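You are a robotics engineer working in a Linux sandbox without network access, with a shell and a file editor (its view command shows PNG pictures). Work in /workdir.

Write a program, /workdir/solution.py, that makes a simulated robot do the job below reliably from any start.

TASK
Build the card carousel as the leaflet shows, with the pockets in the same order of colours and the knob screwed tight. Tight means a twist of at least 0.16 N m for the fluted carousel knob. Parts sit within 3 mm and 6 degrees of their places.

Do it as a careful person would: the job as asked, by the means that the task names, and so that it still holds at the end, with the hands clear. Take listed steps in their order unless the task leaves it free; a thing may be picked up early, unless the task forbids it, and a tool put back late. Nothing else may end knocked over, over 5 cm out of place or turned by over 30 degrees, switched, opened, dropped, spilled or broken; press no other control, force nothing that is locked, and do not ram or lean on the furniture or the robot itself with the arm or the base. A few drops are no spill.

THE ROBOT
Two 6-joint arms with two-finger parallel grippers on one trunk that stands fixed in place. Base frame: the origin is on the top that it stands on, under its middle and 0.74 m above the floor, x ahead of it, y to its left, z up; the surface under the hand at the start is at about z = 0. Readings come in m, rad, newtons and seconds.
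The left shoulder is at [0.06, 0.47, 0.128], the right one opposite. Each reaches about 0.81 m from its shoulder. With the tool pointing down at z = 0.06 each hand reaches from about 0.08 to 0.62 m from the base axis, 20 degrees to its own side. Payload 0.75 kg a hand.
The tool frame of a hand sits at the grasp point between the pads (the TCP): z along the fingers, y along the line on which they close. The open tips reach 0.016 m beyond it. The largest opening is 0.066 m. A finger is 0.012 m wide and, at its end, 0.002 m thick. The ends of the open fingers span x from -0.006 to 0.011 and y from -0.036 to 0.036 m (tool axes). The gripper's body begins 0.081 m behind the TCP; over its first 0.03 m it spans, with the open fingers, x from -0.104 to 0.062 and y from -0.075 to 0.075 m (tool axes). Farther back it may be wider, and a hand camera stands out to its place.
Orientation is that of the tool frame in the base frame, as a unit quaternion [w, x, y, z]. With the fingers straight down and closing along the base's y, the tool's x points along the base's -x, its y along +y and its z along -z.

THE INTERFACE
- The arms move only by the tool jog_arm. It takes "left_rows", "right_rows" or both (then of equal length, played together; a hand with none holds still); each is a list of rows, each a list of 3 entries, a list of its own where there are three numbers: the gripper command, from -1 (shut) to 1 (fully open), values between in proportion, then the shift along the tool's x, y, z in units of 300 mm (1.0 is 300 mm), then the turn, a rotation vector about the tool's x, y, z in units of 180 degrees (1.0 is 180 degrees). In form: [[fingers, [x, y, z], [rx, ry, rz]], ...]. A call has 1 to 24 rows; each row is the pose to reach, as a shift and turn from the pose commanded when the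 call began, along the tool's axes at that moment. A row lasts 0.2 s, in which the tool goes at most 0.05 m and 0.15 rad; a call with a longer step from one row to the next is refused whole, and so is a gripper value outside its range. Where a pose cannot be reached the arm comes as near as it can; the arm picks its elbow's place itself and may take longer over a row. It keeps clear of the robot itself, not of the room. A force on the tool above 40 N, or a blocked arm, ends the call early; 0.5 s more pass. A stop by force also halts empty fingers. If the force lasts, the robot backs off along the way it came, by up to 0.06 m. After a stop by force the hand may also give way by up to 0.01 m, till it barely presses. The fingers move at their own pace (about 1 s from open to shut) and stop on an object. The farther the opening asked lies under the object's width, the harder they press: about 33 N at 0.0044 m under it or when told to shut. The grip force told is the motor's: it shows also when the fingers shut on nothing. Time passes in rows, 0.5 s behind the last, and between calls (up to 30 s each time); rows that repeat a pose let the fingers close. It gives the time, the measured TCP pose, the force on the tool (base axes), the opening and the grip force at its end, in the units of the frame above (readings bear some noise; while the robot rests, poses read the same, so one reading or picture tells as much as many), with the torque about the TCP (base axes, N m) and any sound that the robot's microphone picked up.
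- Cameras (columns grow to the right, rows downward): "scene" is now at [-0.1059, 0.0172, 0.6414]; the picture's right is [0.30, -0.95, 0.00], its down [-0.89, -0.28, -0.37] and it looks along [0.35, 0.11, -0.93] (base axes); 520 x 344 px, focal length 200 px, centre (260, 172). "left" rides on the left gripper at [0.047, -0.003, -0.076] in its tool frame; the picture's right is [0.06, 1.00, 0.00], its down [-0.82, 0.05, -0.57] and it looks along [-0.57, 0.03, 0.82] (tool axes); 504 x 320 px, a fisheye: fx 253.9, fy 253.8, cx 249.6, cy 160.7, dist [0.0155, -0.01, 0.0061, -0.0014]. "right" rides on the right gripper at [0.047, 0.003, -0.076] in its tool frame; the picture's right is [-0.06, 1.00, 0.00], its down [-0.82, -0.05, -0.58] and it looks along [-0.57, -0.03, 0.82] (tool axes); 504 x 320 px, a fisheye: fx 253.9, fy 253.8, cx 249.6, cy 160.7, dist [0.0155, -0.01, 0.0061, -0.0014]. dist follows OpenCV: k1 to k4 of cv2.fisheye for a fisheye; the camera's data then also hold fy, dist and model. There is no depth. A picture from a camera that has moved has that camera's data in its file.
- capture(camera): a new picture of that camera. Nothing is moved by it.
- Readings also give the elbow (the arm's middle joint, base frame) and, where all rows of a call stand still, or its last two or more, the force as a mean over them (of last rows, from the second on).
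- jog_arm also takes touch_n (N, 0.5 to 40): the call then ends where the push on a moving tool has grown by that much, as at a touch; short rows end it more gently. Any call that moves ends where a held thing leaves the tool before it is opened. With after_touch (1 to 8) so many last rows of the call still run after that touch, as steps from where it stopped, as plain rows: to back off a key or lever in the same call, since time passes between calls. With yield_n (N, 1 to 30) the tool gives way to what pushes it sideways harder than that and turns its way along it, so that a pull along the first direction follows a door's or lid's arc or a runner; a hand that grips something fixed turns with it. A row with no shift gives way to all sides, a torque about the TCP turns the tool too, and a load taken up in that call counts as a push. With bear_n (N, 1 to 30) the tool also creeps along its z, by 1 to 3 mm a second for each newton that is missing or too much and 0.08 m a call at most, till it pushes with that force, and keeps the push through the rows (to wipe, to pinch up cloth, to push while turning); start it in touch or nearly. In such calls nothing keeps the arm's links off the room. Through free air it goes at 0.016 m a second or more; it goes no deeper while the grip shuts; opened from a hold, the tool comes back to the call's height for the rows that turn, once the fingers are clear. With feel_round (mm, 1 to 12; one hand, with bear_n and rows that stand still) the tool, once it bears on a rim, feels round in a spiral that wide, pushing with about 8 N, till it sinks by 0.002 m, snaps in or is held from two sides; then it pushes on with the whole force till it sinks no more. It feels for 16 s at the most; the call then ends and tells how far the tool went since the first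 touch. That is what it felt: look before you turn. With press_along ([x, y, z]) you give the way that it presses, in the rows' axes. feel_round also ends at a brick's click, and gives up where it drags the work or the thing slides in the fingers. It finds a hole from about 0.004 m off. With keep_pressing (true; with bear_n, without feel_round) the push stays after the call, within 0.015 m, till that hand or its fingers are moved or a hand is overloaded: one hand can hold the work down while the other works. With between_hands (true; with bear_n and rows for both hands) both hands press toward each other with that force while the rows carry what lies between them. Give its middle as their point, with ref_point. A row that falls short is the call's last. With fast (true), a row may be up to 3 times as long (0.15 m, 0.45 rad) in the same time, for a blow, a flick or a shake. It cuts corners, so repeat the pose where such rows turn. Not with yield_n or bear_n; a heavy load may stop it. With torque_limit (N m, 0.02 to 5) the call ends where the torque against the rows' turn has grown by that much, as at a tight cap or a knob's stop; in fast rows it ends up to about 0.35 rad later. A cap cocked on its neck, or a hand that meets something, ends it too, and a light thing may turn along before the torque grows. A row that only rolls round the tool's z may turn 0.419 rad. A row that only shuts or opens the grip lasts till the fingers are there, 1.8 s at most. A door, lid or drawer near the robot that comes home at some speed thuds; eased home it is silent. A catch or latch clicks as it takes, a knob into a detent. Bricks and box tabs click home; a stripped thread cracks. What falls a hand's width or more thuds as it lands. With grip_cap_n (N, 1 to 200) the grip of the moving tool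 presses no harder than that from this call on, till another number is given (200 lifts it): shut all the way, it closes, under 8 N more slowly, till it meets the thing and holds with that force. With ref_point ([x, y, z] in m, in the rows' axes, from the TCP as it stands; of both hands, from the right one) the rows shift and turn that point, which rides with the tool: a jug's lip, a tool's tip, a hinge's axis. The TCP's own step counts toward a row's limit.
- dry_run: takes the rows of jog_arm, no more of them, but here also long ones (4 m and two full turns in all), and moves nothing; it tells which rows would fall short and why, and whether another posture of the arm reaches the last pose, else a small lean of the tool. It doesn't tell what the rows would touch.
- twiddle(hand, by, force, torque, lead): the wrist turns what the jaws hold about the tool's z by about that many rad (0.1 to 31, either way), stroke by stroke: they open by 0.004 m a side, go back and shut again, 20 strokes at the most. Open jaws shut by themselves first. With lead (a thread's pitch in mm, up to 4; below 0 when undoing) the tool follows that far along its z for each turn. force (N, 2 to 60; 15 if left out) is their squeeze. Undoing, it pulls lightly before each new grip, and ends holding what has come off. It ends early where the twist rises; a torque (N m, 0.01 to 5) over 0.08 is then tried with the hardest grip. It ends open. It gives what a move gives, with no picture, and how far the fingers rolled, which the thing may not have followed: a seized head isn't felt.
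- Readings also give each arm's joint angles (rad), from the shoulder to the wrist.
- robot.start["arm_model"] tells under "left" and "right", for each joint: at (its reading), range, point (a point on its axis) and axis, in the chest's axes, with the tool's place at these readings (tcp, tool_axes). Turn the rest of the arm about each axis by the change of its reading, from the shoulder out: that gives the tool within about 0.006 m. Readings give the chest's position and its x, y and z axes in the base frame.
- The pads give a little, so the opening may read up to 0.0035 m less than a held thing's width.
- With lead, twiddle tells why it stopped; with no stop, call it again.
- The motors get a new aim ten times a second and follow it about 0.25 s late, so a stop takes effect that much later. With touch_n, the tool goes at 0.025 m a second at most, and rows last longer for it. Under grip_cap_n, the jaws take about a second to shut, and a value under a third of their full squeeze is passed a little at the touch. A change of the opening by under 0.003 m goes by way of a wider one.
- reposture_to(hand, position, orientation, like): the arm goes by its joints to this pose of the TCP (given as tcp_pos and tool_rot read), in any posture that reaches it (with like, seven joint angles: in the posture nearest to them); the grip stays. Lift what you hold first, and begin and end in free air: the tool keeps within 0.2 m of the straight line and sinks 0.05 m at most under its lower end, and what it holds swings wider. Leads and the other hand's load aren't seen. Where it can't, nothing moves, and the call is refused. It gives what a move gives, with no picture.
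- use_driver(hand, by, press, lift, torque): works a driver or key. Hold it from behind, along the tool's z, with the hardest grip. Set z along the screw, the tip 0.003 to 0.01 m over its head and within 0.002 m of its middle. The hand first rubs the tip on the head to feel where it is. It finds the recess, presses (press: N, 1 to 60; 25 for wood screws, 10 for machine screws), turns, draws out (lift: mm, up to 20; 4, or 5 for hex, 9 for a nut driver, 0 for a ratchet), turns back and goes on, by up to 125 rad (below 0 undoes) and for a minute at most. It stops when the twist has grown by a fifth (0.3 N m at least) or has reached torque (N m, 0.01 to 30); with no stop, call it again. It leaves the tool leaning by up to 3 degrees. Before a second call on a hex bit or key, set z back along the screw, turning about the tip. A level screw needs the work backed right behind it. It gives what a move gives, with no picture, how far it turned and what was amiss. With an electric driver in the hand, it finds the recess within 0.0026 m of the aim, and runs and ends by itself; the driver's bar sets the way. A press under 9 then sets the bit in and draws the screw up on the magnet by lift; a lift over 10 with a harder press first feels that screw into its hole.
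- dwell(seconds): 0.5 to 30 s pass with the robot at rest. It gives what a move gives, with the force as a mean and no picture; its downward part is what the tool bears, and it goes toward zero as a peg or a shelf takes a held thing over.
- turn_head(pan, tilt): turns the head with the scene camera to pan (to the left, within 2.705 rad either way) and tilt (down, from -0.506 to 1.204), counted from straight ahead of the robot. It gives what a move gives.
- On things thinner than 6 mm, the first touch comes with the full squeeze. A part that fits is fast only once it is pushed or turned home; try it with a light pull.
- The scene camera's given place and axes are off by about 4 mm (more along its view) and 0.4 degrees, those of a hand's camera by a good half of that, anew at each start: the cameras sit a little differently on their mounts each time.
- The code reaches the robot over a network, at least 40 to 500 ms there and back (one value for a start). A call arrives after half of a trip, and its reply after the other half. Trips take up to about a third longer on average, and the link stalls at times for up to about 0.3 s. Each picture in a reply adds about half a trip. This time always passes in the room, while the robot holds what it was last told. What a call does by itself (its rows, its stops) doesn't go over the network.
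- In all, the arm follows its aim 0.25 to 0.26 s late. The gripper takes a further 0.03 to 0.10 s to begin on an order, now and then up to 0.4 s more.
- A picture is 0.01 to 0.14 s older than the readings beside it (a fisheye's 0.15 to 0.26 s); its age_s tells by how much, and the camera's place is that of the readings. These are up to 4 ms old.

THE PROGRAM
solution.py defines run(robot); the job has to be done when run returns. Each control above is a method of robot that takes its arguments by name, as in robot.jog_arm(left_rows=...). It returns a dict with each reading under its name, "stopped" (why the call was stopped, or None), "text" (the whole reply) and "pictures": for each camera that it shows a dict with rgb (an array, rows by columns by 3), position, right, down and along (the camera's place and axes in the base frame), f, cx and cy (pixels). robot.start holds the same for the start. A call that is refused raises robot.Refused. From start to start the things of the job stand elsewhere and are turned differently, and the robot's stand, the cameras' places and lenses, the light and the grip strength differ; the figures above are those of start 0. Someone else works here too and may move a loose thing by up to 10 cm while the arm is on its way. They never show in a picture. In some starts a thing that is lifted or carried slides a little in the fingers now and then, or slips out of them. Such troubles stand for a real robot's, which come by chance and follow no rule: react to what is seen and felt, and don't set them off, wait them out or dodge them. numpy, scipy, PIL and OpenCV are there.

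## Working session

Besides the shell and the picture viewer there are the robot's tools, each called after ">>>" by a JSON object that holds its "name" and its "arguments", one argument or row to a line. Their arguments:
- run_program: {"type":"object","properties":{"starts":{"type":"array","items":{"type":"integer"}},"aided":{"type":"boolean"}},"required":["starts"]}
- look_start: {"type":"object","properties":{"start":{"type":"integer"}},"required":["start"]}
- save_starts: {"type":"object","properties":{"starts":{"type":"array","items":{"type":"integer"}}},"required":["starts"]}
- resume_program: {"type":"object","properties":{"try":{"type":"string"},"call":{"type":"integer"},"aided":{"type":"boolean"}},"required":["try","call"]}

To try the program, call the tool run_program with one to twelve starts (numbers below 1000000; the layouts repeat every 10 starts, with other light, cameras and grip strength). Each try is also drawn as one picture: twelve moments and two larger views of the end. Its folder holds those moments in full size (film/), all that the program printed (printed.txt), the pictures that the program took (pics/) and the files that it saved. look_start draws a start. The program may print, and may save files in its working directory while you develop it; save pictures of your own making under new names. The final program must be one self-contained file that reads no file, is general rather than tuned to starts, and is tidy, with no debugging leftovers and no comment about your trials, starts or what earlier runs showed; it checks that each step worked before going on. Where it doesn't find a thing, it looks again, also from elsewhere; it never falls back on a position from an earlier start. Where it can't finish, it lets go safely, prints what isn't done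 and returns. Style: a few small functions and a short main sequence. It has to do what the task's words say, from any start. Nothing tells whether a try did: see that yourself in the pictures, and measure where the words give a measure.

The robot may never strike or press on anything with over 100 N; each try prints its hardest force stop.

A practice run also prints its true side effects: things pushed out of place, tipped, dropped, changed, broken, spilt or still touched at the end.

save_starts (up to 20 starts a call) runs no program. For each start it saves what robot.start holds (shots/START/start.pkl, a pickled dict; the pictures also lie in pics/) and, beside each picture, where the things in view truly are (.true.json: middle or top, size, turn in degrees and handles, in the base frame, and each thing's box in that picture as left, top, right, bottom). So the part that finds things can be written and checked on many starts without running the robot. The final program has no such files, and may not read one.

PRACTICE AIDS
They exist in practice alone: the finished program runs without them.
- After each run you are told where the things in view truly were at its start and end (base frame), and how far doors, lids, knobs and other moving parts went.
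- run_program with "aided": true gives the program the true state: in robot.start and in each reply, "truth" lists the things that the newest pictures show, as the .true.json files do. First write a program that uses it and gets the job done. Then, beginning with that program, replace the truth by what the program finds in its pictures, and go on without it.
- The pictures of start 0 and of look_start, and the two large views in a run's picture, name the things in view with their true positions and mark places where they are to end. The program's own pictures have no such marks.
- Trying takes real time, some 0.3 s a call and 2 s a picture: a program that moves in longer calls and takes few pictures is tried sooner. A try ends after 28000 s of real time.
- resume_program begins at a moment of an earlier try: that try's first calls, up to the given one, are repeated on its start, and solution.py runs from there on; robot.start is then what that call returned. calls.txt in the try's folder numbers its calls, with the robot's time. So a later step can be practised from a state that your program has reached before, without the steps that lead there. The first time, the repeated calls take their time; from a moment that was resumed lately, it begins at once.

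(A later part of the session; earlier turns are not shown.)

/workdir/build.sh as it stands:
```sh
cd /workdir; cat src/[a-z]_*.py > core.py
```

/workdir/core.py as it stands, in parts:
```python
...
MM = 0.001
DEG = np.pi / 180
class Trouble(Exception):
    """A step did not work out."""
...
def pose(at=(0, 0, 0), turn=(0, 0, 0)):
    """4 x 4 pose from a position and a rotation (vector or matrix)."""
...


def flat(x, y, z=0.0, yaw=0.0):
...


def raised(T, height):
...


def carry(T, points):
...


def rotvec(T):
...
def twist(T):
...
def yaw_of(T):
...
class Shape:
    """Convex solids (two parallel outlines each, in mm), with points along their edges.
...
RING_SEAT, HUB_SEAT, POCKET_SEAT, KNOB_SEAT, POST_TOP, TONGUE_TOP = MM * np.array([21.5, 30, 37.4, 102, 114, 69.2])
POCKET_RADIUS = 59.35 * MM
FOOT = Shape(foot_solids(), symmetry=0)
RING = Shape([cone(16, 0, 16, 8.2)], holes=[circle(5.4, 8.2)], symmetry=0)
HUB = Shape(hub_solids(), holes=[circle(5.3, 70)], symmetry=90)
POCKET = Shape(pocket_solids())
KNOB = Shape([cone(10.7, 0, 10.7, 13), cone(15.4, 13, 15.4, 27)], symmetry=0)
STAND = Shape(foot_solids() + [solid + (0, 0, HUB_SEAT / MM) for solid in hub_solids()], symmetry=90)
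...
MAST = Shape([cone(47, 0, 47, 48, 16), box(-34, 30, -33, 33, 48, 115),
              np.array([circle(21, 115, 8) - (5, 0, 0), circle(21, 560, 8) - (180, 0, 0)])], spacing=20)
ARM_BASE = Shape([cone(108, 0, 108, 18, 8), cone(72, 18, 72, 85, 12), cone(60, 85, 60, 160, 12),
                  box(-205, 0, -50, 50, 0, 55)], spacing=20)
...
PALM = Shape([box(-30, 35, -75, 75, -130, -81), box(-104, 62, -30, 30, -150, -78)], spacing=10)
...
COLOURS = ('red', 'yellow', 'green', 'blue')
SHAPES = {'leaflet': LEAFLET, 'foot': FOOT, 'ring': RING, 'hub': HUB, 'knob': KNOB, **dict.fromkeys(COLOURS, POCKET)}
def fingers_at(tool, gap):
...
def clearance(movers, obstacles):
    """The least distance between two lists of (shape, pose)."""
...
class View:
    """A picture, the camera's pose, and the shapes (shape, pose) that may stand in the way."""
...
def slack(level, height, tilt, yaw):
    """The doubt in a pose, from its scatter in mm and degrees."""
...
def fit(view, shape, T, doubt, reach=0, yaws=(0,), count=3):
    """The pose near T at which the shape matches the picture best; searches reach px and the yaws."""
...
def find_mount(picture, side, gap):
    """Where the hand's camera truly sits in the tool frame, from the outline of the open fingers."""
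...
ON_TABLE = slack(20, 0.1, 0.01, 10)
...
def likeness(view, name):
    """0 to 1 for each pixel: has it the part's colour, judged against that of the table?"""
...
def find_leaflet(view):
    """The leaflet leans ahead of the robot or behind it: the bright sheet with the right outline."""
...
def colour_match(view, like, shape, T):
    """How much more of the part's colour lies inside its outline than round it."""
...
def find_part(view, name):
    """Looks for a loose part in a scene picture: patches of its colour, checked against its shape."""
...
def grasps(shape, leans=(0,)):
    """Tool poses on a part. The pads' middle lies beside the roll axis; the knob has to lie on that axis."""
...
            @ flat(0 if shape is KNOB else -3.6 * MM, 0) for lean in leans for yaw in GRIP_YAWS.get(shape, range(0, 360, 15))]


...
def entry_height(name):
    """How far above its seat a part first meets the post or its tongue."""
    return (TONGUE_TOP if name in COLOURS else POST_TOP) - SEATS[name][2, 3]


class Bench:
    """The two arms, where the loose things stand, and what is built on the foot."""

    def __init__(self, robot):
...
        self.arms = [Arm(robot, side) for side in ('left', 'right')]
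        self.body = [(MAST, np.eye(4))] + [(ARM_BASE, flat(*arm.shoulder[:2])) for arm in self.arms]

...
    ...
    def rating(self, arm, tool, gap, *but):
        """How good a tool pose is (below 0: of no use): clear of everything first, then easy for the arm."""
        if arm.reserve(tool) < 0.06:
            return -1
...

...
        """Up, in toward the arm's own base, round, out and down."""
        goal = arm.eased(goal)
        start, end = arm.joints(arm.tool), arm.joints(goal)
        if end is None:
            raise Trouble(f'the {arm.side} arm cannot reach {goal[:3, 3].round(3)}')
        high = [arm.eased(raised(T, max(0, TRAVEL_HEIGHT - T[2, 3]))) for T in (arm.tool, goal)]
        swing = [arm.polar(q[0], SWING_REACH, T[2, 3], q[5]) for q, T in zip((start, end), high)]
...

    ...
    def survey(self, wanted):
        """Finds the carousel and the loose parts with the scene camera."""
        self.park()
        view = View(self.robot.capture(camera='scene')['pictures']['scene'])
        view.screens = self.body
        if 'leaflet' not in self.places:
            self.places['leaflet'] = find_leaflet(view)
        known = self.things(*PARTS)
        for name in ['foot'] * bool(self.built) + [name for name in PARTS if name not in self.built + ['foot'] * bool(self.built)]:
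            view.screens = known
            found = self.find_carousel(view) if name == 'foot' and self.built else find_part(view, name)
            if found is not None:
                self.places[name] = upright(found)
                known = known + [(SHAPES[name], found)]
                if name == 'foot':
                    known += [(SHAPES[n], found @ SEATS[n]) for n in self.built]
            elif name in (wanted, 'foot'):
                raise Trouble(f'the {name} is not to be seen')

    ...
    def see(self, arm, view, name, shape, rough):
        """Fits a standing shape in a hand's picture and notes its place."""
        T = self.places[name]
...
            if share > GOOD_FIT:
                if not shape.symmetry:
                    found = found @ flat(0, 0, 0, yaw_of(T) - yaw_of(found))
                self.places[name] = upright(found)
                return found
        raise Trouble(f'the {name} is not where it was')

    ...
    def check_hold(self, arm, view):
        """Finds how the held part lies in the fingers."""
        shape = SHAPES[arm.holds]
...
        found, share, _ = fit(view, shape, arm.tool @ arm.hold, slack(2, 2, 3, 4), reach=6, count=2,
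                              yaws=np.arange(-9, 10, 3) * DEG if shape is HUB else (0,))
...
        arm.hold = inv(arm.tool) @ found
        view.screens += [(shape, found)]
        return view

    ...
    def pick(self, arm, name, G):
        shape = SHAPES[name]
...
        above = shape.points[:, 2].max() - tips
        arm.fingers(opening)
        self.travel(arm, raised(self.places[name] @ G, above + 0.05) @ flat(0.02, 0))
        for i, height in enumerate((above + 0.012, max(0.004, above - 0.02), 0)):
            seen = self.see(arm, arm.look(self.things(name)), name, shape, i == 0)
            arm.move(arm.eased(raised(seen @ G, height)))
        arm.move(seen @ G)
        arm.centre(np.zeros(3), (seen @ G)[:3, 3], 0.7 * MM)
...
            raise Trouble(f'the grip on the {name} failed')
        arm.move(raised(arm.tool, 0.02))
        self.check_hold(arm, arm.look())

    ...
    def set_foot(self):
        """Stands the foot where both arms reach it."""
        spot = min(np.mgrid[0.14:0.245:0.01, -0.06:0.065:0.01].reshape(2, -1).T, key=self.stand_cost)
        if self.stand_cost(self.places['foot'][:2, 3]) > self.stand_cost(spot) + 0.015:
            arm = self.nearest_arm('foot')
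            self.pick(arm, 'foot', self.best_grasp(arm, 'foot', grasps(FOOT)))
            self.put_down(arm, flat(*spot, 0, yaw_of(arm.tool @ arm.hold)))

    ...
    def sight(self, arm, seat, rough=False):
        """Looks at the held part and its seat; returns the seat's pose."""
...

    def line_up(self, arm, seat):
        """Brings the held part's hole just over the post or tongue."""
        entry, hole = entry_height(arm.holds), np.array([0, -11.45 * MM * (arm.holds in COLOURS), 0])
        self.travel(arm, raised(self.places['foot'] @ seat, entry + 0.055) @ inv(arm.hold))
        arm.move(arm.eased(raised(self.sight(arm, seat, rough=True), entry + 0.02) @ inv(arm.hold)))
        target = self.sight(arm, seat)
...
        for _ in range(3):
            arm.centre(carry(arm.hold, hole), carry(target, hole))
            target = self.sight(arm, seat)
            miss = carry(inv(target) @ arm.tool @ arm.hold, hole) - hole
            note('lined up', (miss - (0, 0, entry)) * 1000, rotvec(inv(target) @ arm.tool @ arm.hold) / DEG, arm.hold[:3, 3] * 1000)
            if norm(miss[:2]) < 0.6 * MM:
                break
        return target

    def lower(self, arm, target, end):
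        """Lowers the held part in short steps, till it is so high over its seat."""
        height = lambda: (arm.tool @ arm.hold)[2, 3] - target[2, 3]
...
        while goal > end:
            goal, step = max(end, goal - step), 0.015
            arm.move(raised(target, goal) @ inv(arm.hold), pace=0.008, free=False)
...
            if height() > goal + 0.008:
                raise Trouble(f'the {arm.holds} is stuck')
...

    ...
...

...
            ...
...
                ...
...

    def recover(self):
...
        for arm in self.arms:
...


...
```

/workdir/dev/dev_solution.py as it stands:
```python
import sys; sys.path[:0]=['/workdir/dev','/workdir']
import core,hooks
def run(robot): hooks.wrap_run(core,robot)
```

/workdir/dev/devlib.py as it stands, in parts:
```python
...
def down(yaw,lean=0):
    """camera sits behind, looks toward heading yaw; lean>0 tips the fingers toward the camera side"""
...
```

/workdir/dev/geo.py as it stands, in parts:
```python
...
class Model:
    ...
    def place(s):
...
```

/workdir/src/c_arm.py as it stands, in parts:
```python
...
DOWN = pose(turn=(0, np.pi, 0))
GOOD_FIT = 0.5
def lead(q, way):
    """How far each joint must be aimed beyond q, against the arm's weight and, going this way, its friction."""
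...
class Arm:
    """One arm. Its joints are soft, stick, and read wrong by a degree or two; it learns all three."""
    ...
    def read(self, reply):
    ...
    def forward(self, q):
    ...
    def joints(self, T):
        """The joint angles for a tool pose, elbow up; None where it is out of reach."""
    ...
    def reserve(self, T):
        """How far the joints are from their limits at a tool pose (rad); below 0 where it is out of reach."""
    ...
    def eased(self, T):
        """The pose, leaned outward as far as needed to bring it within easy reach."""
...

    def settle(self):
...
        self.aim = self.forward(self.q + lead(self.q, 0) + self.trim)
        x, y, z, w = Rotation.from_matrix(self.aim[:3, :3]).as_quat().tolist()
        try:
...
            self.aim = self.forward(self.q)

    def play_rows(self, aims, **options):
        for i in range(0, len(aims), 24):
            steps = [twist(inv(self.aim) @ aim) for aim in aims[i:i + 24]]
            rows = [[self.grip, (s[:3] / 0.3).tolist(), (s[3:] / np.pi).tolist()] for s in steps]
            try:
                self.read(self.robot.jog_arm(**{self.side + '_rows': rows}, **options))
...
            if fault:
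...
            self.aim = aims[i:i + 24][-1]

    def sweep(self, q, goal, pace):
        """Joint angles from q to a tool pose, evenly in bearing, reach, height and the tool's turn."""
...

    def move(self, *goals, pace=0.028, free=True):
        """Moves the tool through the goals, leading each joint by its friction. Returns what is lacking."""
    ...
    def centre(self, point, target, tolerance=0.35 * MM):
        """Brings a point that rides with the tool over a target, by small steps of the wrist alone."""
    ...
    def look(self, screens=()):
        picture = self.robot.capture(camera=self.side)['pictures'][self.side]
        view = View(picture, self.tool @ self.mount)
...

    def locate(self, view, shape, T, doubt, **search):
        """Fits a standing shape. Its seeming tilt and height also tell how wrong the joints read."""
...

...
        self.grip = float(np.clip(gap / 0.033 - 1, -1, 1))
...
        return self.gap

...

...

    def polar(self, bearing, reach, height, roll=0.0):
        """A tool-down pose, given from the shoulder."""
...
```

>>> {"name": "resume_program", "arguments": {
  "try": "012_start10",
  "call": 336,
  "aided": true
}}

```text
start 10: the program ran to its end; ended at 960 s after 135 calls; force stops 0; side effects: carousel knob is still touched; picture: runs/019_start10/film.png
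truly, at the start (base frame, m): carousel foot middle [0.239, -0.035, 0.057], turned -19.0 degrees; white thrust ring middle [0.168, -0.173, 0.004], turned 40.0 degrees; grey carousel hub middle [0.053, 0.266, 0.035], turned 79.0 degrees; red card pocket middle [0.066, -0.099, 0.025], turned 84.0 degrees; yellow card pocket middle [0.196, 0.356, 0.025], turned -125.0 degrees; blue card pocket middle [0.204, 0.102, 0.025], turned 163.0 degrees; green card pocket middle [0.17, -0.274, 0.025], turned 120.0 degrees; fluted carousel knob middle [0.048, -0.229, 0.014], turned 28.0 degrees; leaflet middle [0.46, 0.045, 0.133], turned -87.0 degrees
truly, at the end (base frame, m): carousel foot middle [0.178, 0.004, 0.057], turned -91.0 degrees; white thrust ring middle [0.178, 0.004, 0.027], turned -32.0 degrees; grey carousel hub middle [0.177, 0.004, 0.066], turned -28.0 degrees; red card pocket middle [0.149, -0.048, 0.064], turned -27.0 degrees; yellow card pocket middle [0.229, -0.024, 0.064], turned 62.0 degrees; blue card pocket middle [0.205, 0.057, 0.064], turned 151.0 degrees; green card pocket middle [0.124, 0.032, 0.064], turned -117.0 degrees; fluted carousel knob middle [0.178, 0.004, 0.115], turned -49.0 degrees; leaflet middle [0.46, 0.045, 0.133], turned -87.0 degrees
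2.79 lag 0.007 0.03 0.02 132.5 0.0308 [(0.057, -18.0), (0.12, -36.0)] 
stroke 2 2.79 lag 0.007 0.07 4.37 131.9 0.0307 [(0.057, -19.0), (0.119, 3.0)] 
stroke 3 2.79 lag 0.014 0.08 -0.19 131.6 0.0308 [(0.057, -19.0), (0.118, 44.0)] 
stroke 4 2.79 lag 0.005 0.04 0.32 130.5 0.0308 [(0.057, -18.0), (0.117, 85.0)] 
stroke 5 2.79 lag 0.012 0.09 3.53 128.5 0.0308 [(0.057, -17.0), (0.116, 125.0)] 
stroke 6 -0.87 lag 0.000 -0.22 0 127.3 0.0308 [(0.057, -46.0), (0.115, 15.0)] ['stopped in row 17 (right hand): the torq']
shut -2.51 lag 0.014 0.01 1.3 127.1 0.0308 [(0.057, -46.0), (0.115, 15.0)] 
step -2.45 lag 0.034 0.18 0.05 127.1 0.0308 [(0.057, -47.0), (0.115, 11.0)] 
step -2.37 lag 0.030 0.24 0.17 127.1 0.0308 [(0.057, -49.0), (0.115, 7.0)] 
step -2.30 lag 0.035 0.27 -0.16 127.0 0.0308 [(0.057, -50.0), (0.115, 3.0)] 
step -2.22 lag 0.039 0.3 -0.01 127.1 0.0309 [(0.057, -51.0), (0.115, -1.0)] 
step -2.14 lag 0.039 0.3 0.04 127.1 0.0309 [(0.057, -54.0), (0.115, -5.0)] 
step -2.06 lag 0.036 0.23 -0.09 127.1 0.0309 [(0.057, -57.0), (0.115, -9.0)] 
step -1.98 lag 0.039 0.3 0.09 127.1 0.0309 [(0.057, -61.0), (0.115, -13.0)] 
step -1.90 lag 0.035 0.29 -0.07 127.1 0.0309 [(0.057, -65.0), (0.115, -17.0)] 
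step -1.81 lag 0.034 0.23 0.29 127.1 0.0309 [(0.057, -69.0), (0.115, -21.0)] 
step -1.74 lag 0.035 0.27 0.1 127.1 0.0309 [(0.057, -72.0), (0.115, -26.0)] 
step -1.66 lag 0.038 0.26 0.26 127.1 0.0308 [(0.057, -73.0), (0.115, -27.0)] 
step -1.57 lag 0.031 0.24 0.13 127.1 0.0307 [(0.057, -73.0), (0.115, -27.0)] 
pressed -1.47 lag 0.053 0.42 18.7 126.5 0.0306 [(0.057, -74.0), (0.115, -32.0)] 
pressed -1.36 lag 0.064 0.65 17.36 126.0 0.0306 [(0.057, -74.0), (0.115, -33.0)] 
pressed -1.25 lag 0.066 0.69 16.04 125.7 0.0304 [(0.057, -75.0), (0.115, -34.0)] 
pressed -1.11 lag 0.055 0.63 13.69 125.5 0.0302 [(0.057, -77.0), (0.115, -35.0)] 
pressed -1.00 lag 0.057 0.56 16.37 125.3 0.0298 [(0.057, -78.0), (0.115, -36.0)] 
pressed -0.86 lag 0.040 0.41 15.98 125.5 0.0291 [(0.057, -79.0), (0.115, -38.0)] 
pressed -0.75 lag 0.055 0.59 14.8 125.3 0.0283 [(0.057, -81.0), (0.115, -39.0)] 
pressed -0.61 lag 0.035 0.31 19.18 125.2 0.0274 [(0.057, -83.0), (0.115, -41.0)] 
pressed -0.51 lag 0.049 0.49 12.19 125.0 0.0268 [(0.057, -85.0), (0.115, -44.0)] 
pressed -0.38 lag 0.043 0.33 17.12 124.8 0.0259 [(0.057, -88.0), (0.115, -46.0)] 
pressed -0.25 lag 0.032 0.26 11.3 124.7 0.0248 [(0.057, -90.0), (0.115, -48.0)] 
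pressed -0.13 lag 0.032 0.28 18.01 124.5 0.0233 [(0.057, -91.0), (0.115, -49.0)]
```

```bash
cd /workdir && head -12 $(ls -d runs/*_start10 | tail -1)/printed.txt | cut -c1-150
```

```text
stroke 0 2.79 lag 0.005 0.03 -0.1 135.4 0.0309 [(0.057, -20.0), (0.121, -76.0)] 
stroke 1 2.79 lag 0.007 0.03 0.02 132.5 0.0308 [(0.057, -18.0), (0.12, -36.0)] 
stroke 2 2.79 lag 0.007 0.07 4.37 131.9 0.0307 [(0.057, -19.0), (0.119, 3.0)] 
stroke 3 2.79 lag 0.014 0.08 -0.19 131.6 0.0308 [(0.057, -19.0), (0.118, 44.0)] 
stroke 4 2.79 lag 0.005 0.04 0.32 130.5 0.0308 [(0.057, -18.0), (0.117, 85.0)] 
stroke 5 2.79 lag 0.012 0.09 3.53 128.5 0.0308 [(0.057, -17.0), (0.116, 125.0)] 
stroke 6 -0.87 lag 0.000 -0.22 0 127.3 0.0308 [(0.057, -46.0), (0.115, 15.0)] ['stopped in row 17 (right hand): the torq']
shut -2.51 lag 0.014 0.01 1.3 127.1 0.0308 [(0.057, -46.0), (0.115, 15.0)] 
step -2.45 lag 0.034 0.18 0.05 127.1 0.0308 [(0.057, -47.0), (0.115, 11.0)] 
step -2.37 lag 0.030 0.24 0.17 127.1 0.0308 [(0.057, -49.0), (0.115, 7.0)] 
step -2.30 lag 0.035 0.27 -0.16 127.0 0.0308 [(0.057, -50.0), (0.115, 3.0)] 
step -2.22 lag 0.039 0.3 -0.01 127.1 0.0309 [(0.057, -51.0), (0.115, -1.0)] 
```

```bash
cd /workdir
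python - <<'E'
s=open('/workdir/src/c_arm.py').read()
a=s.index("    def settle(self):"); b=s.index("    def sweep(self")
s=s[:a]+'''    def settle(self):
        """Aims the arm afresh where it stands: at the start, and after a call that fell short."""
        self.aim = self.forward(self.q + lead(self.q, 0) + self.trim)
        x, y, z, w = Rotation.from_matrix(self.aim[:3, :3]).as_quat().tolist()
        try:
            self.read(self.robot.reposture_to(hand=self.side, position=self.aim[:3, 3].tolist(), orientation=[w, x, y, z],
                                              like=self.reply[self.side + '_joint angles']))
        except self.robot.Refused:
            self.aim = self.forward(self.q)

    def play_rows(self, aims, **options):
        for i in range(0, len(aims), 24):
            steps = [twist(inv(self.aim) @ aim) for aim in aims[i:i + 24]]
            rows = [[self.grip, (s[:3] / 0.3).tolist(), (s[3:] / np.pi).tolist()] for s in steps]
            try:
                self.read(self.robot.jog_arm(**{self.side + '_rows': rows}, **options))
                fault = self.reply['stopped'] or 'out of reach' in self.reply['text'] and 'out of reach'
            except self.robot.Refused as refusal:
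                fault = str(refusal)
            if fault:
                self.settle()
                raise Trouble(f'the {self.side} arm fell short: {fault}')
            self.aim = aims[i:i + 24][-1]

'''+s[b:]
a=s.index("    def fingers(self, gap):"); b=s.index("    def polar(self")
s=s[:a]+'''    def fingers(self, gap, force=15):
        """Sets the opening (0 grips, with that force) and returns the opening reached."""
        self.grip = float(np.clip(gap / 0.033 - 1, -1, 1))
        self.play_rows([self.aim] * 3, grip_cap_n=force)
        return self.gap

    def turn(self, angle):
        """Rolls the tool alone, clockwise from above; returns the twist that it then exerts."""
        count = int(abs(angle) / 0.4) + 1
        self.play_rows([self.aim @ flat(0, 0, 0, angle * min(1, i / count)) for i in range(1, count + 2)])
        return self.reply[self.side + '_torque'][2]

    def press(self, depth):
        """Aims the soft arm lower, so that it presses with about a newton for each millimetre."""
        self.play_rows([raised(self.aim, -depth)])

'''+s[b:]
open('/workdir/src/c_arm.py','w').write(s)
E
cat > src/d_job.py <<'E'


# ---------------------------------------------------------------- the bench

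PARTS = (*COLOURS, 'foot', 'hub', 'ring', 'knob')
STEPS = ('ring', 'hub', 'green', 'blue', 'yellow', 'red', 'knob')
ROUND = ('red', 'yellow', 'blue', 'green')  # the leaflet's view from above, anticlockwise
SEATS = {'foot': np.eye(4), 'ring': flat(0, 0, RING_SEAT), 'hub': flat(0, 0, HUB_SEAT), 'knob': flat(0, 0, KNOB_SEAT),
         **{name: flat(0, 0, POCKET_SEAT, k * 90 * DEG) @ flat(0, POCKET_RADIUS) for k, name in enumerate(ROUND)}}
# For each shape: height of the fingertips on it, its width there, the opening to approach with (m), the squeeze (N).
GRIPS = {FOOT: (0.062, 0.010, 0.034, 25), RING: (0.003, 0.032, 0.050, 12), HUB: (0.050, 0.0236, 0.044, 15),
         POCKET: (0.014, 0.0339, 0.050, 15), KNOB: (0.010, 0.0308, 0.046, 25)}
GRIP_YAWS = {HUB: range(45, 360, 90), POCKET: (0, 180)}
TRAVEL_HEIGHT, SWING_REACH = 0.21, 0.26
THREAD_LENGTH, PITCH, ROLL_RANGE = 7.5 * MM, 1.25 * MM, 2.7
SEATED_TWIST, LEAST_TWIST, FULL_TWIST = 0.16, 0.28, 0.35  # N m as read, with some 0.05 of the wrist's friction


def grasps(shape, leans=(0,)):
    """Tool poses on a part. The pads' middle lies beside the roll axis; the knob has to lie on that axis."""
    return [flat(0, 0, GRIPS[shape][0] + 16.4 * MM, yaw * DEG) @ DOWN @ pose(turn=(0, lean * DEG, 0))
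            @ flat(0 if shape is KNOB else -3.6 * MM, 0) for lean in leans for yaw in GRIP_YAWS.get(shape, range(0, 360, 15))]


def hand_at(tool, gap):
    return fingers_at(tool, gap) + [(PALM, tool)]


def upright(T):
    return flat(*T[:2, 3], 0, yaw_of(T))


def entry_height(name):
    """How far above its seat a part first meets the post or its tongue."""
    return (TONGUE_TOP if name in COLOURS else POST_TOP) - SEATS[name][2, 3]


class Bench:
    """The two arms, where the loose things stand, and what is built on the foot."""

    def __init__(self, robot):
        self.robot, self.places, self.built, self.thread_left = robot, {}, [], THREAD_LENGTH
        self.arms = [Arm(robot, side) for side in ('left', 'right')]
        self.body = [(MAST, np.eye(4))] + [(ARM_BASE, flat(*arm.shoulder[:2])) for arm in self.arms]

    def seat(self, name):
        return raised(SEATS[name], self.thread_left * (name == 'knob'))

    def things(self, *but):
        places = {**self.places, **{name: self.places['foot'] @ self.seat(name) for name in self.built}}
        return self.body + [(SHAPES[name], T) for name, T in places.items() if name not in but]

    def rating(self, arm, tool, gap, *but):
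        """How good a tool pose is (below 0: of no use): clear of everything first, then easy for the arm."""
        if arm.reserve(tool) < 0.06:
            return -1
        return min(0.025, clearance(hand_at(tool, gap), self.things(*but))) * (1 - 0.05 * abs(arm.joints(tool)[5]))

    def route(self, arm, goal):
        """Up, in toward the arm's own base, round, out and down."""
        goal = arm.eased(goal)
        start, end = arm.joints(arm.tool), arm.joints(goal)
        if end is None:
            raise Trouble(f'the {arm.side} arm cannot reach {goal[:3, 3].round(3)}')
        high = [arm.eased(raised(T, max(0, TRAVEL_HEIGHT - T[2, 3]))) for T in (arm.tool, goal)]
        swing = [arm.polar(q[0], SWING_REACH, T[2, 3], q[5]) for q, T in zip((start, end), high)]
        return [high[0], *(swing if abs(start[0] - end[0]) > 0.35 else ()), high[1], goal]

    def park(self, but=None):
        for arm in self.arms:
            if arm is not but and norm(arm.tool[:2, 3] - arm.shoulder[:2] - (SWING_REACH, 0)) > 0.03:
                arm.move(*self.route(arm, arm.polar(0, SWING_REACH, 0.26)))

    def travel(self, arm, goal):
        self.park(but=arm)
        arm.move(*self.route(arm, goal))

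    def survey(self, wanted):
        """Finds the carousel and the loose parts with the scene camera."""
        self.park()
        view = View(self.robot.capture(camera='scene')['pictures']['scene'])
        view.screens = self.body
        if 'leaflet' not in self.places:
            self.places['leaflet'] = find_leaflet(view)
        known = self.things(*PARTS)
        for name in ['foot'] * bool(self.built) + [name for name in PARTS if name not in self.built + ['foot'] * bool(self.built)]:
            view.screens = known
            found = self.find_carousel(view) if name == 'foot' and self.built else find_part(view, name)
            if found is not None:
                self.places[name] = upright(found)
                known = known + [(SHAPES[name], found)]
                if name == 'foot':
                    known += [(SHAPES[n], found @ SEATS[n]) for n in self.built]
            elif name in (wanted, 'foot'):
                raise Trouble(f'the {name} is not to be seen')

    def carousel(self):
        return Shape([carry(self.seat(name), solid * MM) / MM for name in ['foot'] + self.built for solid in SHAPES[name].solids],
                     symmetry=360 if 'hub' in self.built else 0)

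    def find_carousel(self, view):
        shape = self.carousel()
        for reach, spin in ((6, 20), (40, 180)):
            found, share, _ = fit(view, shape, self.places['foot'], ON_TABLE, reach, np.arange(-spin, spin + 1, 10) * DEG, 6)
            note('carousel', reach, round(share, 2))
            if share > 0.4:
                pockets = {name: likeness(view, name) for name in self.built if name in COLOURS}
                return max((found @ flat(0, 0, 0, k * 90 * DEG) for k in range(4)), key=lambda T: sum(
                    colour_match(view, like, POCKET, T @ SEATS[name]) for name, like in pockets.items()))

    def see(self, arm, view, name, shape, rough):
        """Fits a standing shape in a hand's picture and notes its place."""
        T = self.places[name]
        for wide in (False, True)[rough:]:
            search = dict(reach=45, yaws=np.arange(-16, 17, 4) * DEG, count=5) if wide else dict(reach=6, count=2)
            found, share = arm.locate(view, shape, T, slack(15 if wide else 4, 0.3, 0.05, 3), **search)
            if share > GOOD_FIT:
                if not shape.symmetry:
                    found = found @ flat(0, 0, 0, yaw_of(T) - yaw_of(found))
                self.places[name] = upright(found)
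                return found
        raise Trouble(f'the {name} is not where it was')

    def see_stand(self, arm, view, rough=False):
        view.screens += self.things(arm.holds, 'foot', 'hub', 'ring')
        return self.see(arm, view, 'foot', STAND if 'hub' in self.built else FOOT, rough)

    def check_hold(self, arm, view):
        """Finds how the held part lies in the fingers."""
        shape = SHAPES[arm.holds]
        if not self.has_part(arm):
            raise Trouble(f'the {arm.holds} has slipped out')
        found, share, _ = fit(view, shape, arm.tool @ arm.hold, slack(2, 2, 3, 4), reach=6, count=2,
                              yaws=np.arange(-9, 10, 3) * DEG if shape is HUB else (0,))
        if share < 0.3:
            raise Trouble(f'the {arm.holds} has slid in the fingers')
        arm.hold = inv(arm.tool) @ found
        view.screens += [(shape, found)]
        return view

    def has_part(self, arm):
        return arm.holds and -5 * MM < arm.gap - GRIPS[SHAPES[arm.holds]][1] < 3 * MM

    def pick(self, arm, name, G):
        shape = SHAPES[name]
        tips, _, opening, squeeze = GRIPS[shape]
        above = shape.points[:, 2].max() - tips
        arm.fingers(opening)
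        self.travel(arm, raised(self.places[name] @ G, above + 0.05) @ flat(0.02, 0))
        for i, height in enumerate((above + 0.012, max(0.004, above - 0.02), 0)):
            seen = self.see(arm, arm.look(self.things(name)), name, shape, i == 0)
            arm.move(arm.eased(raised(seen @ G, height)))
        arm.move(seen @ G)
        arm.centre(np.zeros(3), (seen @ G)[:3, 3], 0.7 * MM)
        arm.holds, arm.hold = name, inv(arm.tool) @ seen
        arm.fingers(0, squeeze)
        note('gap', arm.gap, twist(G @ arm.hold) * 1000)
        if not self.has_part(arm):
            raise Trouble(f'the grip on the {name} failed')
        arm.move(raised(arm.tool, 0.02))
        self.check_hold(arm, arm.look())

    def put_down(self, arm, spot):
        name = arm.holds
        above = raised(spot, 0.02) @ inv(arm.hold)
        if norm((above - arm.tool)[:2, 3]) > 0.01 and name != 'foot':
            self.travel(arm, above)
        arm.move(above)
        arm.move(raised(spot, 0.003) @ inv(arm.hold))
        arm.move(raised(spot, -0.002) @ inv(arm.hold), free=False)
        self.places[name] = spot
        self.let_go(arm)

    def let_go(self, arm):
        arm.holds = None
        arm.fingers(arm.gap + 0.012)
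        arm.move(arm.eased(raised(arm.tool, 0.03)))

    def stand_cost(self, xy):
        reach = max(norm(xy - arm.shoulder[:2]) for arm in self.arms)
        room = clearance([(FOOT, flat(*xy))], self.things('foot', *self.built))
        return max(0, reach - 0.50) + max(0, 0.18 - xy[0]) + 0.5 * max(0, 0.05 - room) + 10 * max(0, 0.015 - room)

    def nearest_arm(self, name):
        return min(self.arms, key=lambda arm: norm(arm.shoulder[:2] - self.places[name][:2, 3]))

    def best_grasp(self, arm, name, options):
        return max(options, key=lambda G: self.rating(arm, self.places[name] @ G, GRIPS[SHAPES[name]][2], name))

    def set_foot(self):
        """Stands the foot where both arms reach it."""
        spot = min(np.mgrid[0.14:0.245:0.01, -0.06:0.065:0.01].reshape(2, -1).T, key=self.stand_cost)
        if self.stand_cost(self.places['foot'][:2, 3]) > self.stand_cost(spot) + 0.015:
            arm = self.nearest_arm('foot')
            self.pick(arm, 'foot', self.best_grasp(arm, 'foot', grasps(FOOT)))
            self.put_down(arm, flat(*spot, 0, yaw_of(arm.tool @ arm.hold)))

    def seat_rating(self, arm, name, seat, hold):
        tool = self.places['foot'] @ seat @ inv(hold)
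        return min(self.rating(arm, raised(tool, h), GRIPS[SHAPES[name]][1] + 0.012, name, 'foot', 'hub', 'ring')
                   for h in (0, entry_height(name) + 0.004))

    def sight(self, arm, seat, rough=False):
        """Looks at the held part and its seat; returns the seat's pose."""
        return self.see_stand(arm, self.check_hold(arm, arm.look()), rough) @ seat

    def line_up(self, arm, seat):
        """Brings the held part's hole just over the post or tongue."""
        entry, hole = entry_height(arm.holds), np.array([0, -11.45 * MM * (arm.holds in COLOURS), 0])
        self.travel(arm, raised(self.places['foot'] @ seat, entry + 0.055) @ inv(arm.hold))
        arm.move(arm.eased(raised(self.sight(arm, seat, rough=True), entry + 0.02) @ inv(arm.hold)))
        target = self.sight(arm, seat)
        arm.move(raised(target, entry + 0.004) @ inv(arm.hold))
        for _ in range(3):
            arm.centre(carry(arm.hold, hole), carry(target, hole))
            target = self.sight(arm, seat)
            miss = carry(inv(target) @ arm.tool @ arm.hold, hole) - hole
            note('lined up', (miss - (0, 0, entry)) * 1000, rotvec(inv(target) @ arm.tool @ arm.hold) / DEG, arm.hold[:3, 3] * 1000)
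            if norm(miss[:2]) < 0.6 * MM:
                break
        return target

    def lower(self, arm, target, end):
        """Lowers the held part in short steps, till it is so high over its seat."""
        height = lambda: (arm.tool @ arm.hold)[2, 3] - target[2, 3]
        goal, step, lags = height(), 0.008, []
        while goal > end:
            goal, step = max(end, goal - step), 0.015
            arm.move(raised(target, goal) @ inv(arm.hold), pace=0.008, free=False)
            lags.append(height() - goal)
            if height() > goal + 0.008:
                raise Trouble(f'the {arm.holds} is stuck')
        note('lags', np.array(lags) * 1000)

    def mount(self, name):
        shape, arm = SHAPES[name], self.nearest_arm(name)
        if name == 'hub':
            self.places['foot'] = flat(*self.places['foot'][:2, 3], 0, 45 * DEG)
        if name == STEPS[2]:
            self.places['foot'] = min((self.places['foot'] @ flat(0, 0, 0, k * 90 * DEG) for k in range(4)), key=lambda T: sum(
                norm((T @ SEATS[n])[:2, 3] - self.nearest_arm(n).shoulder[:2]) ** 2 for n in COLOURS if n in self.places))
        seats = [SEATS[name] @ flat(0, 0, 0, a) for a in np.arange(0, 2 * np.pi - 0.01, shape.symmetry or 15 * DEG)]
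        options = grasps(shape)
        if shape is POCKET:
            options = [G for G in options if self.seat_rating(arm, name, seats[0], inv(G)) > 0]
        self.pick(arm, name, self.best_grasp(arm, name, options))
        seat = max(seats, key=lambda S: self.seat_rating(arm, name, S, arm.hold))
        target = self.line_up(arm, seat)
        self.lower(arm, target, THREAD_LENGTH - 0.0015 if name == 'knob' else 0)
        try:
            note('seated', twist(inv(self.sight(arm, seat)) @ arm.tool @ arm.hold) * 1000)
        except Trouble as t:
            note('seated?', t)
        if name == 'knob':
            arm.turn(2)
        self.let_go(arm)
        del self.places[name]
        self.built.append(name)
        view = arm.look()
        try:
            stand = self.see_stand(arm, view)
            view.screens = fingers_at(arm.tool, arm.gap) + self.things(name)
            found, share, _ = fit(view, shape, stand @ raised(seat, self.thread_left * (name == 'knob')), slack(1.5, 3, 2, 2))
            note('left', round(share, 2), twist(inv(stand @ seat) @ found) * 1000)
        except Trouble as t:
            note('left?', t)

    def stroke(self, arm):
        """One stroke of the wrist with the knob in the fingers; True once the knob is tight."""
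        pressed, twists = 0.003, [0]
        arm.press(pressed)
        while arm.q[5] < ROLL_RANGE and np.mean(twists[-2:]) < FULL_TWIST and sum(t > SEATED_TWIST for t in twists) < 16:
            seated = twists[-1] > SEATED_TWIST
            if seated and pressed < 0.008:
                arm.press(0.008 - pressed)
                pressed = 0.008
            angle = min(0.04 if seated else 0.25 if self.thread_left < PITCH else 1.4, ROLL_RANGE + 0.05 - arm.q[5])
            twists.append(arm.turn(angle))
            self.thread_left = max(0, self.thread_left - angle * PITCH / (2 * np.pi))
        arm.press(-pressed)
        note('stroke', round(self.thread_left * 1000, 1), [round(t, 2) for t in twists[-12:]], arm.gap)
        return np.mean(twists[-2:]) > LEAST_TWIST

    def tighten(self):
        """Screws the knob down, stroke by stroke, till the twist shows that it is tight."""
        arm, (_, width, opening, squeeze) = self.nearest_arm('foot'), GRIPS[KNOB]
        arm = next((a for a in self.arms if norm((a.tool - self.places['foot'])[:2, 3]) < 0.02), arm)
        on_knob = lambda stand: min((stand @ self.seat('knob') @ G for G in grasps(KNOB)), key=lambda T: -(T[:3, 0] @ arm.tool[:3, 0]))
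        arm.fingers(opening)
        if norm((arm.tool - self.places['foot'])[:2, 3]) > 0.02:
            self.travel(arm, raised(on_knob(self.places['foot']), 0.05))
            arm.move(raised(on_knob(self.see_stand(arm, arm.look(), rough=True)), 0.025))
        for _ in range(12):
            arm.turn(0.1 - ROLL_RANGE - arm.q[5])
            for _ in range(3):
                goal = on_knob(self.see_stand(arm, arm.look()))
                if abs(goal[2, 3] - arm.tool[2, 3]) < 2.5 * MM and arm.centre(np.zeros(3), goal[:3, 3], 0.6 * MM) < MM:
                    break
                arm.move(goal)
            if abs(arm.fingers(0, squeeze) - width) > 3 * MM:
                raise Trouble('the grip on the knob failed')
            tight = self.stroke(arm)
            arm.fingers(opening)
            if tight:
                return arm.move(arm.eased(raised(arm.tool, 0.03)))
        raise Trouble('the knob does not come tight')

    def recover(self):
        """Empties the hands."""
        for arm in self.arms:
            if self.has_part(arm):
                self.put_down(arm, self.places[arm.holds])
            elif arm.grip == -1:
                self.let_go(arm)


note = print


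def run(robot):
    bench = Bench(robot)
    for arm in bench.arms:
        arm.mount = find_mount(robot.start['pictures'][arm.side], arm.side, arm.gap)[0]
        arm.settle()
    robot.turn_head(pan=0, tilt=1.2)
    for name in STEPS + ('tight',):
        for attempt in range(3):
            try:
                if name != 'tight' or attempt:
                    bench.survey(name)
                if not bench.built:
                    bench.set_foot()
                note('==', name, len(robot.log))
                bench.tighten() if name == 'tight' else bench.mount(name)
                break
            except Trouble as trouble:
                print('TROUBLE', len(robot.log), trouble)
                bench.recover()
        else:
            return
    bench.park()
    robot.capture(camera='scene')
E
sh build.sh; python -c "import core"; cp dev/dev_solution.py solution.py
```

```text
(no output)
```

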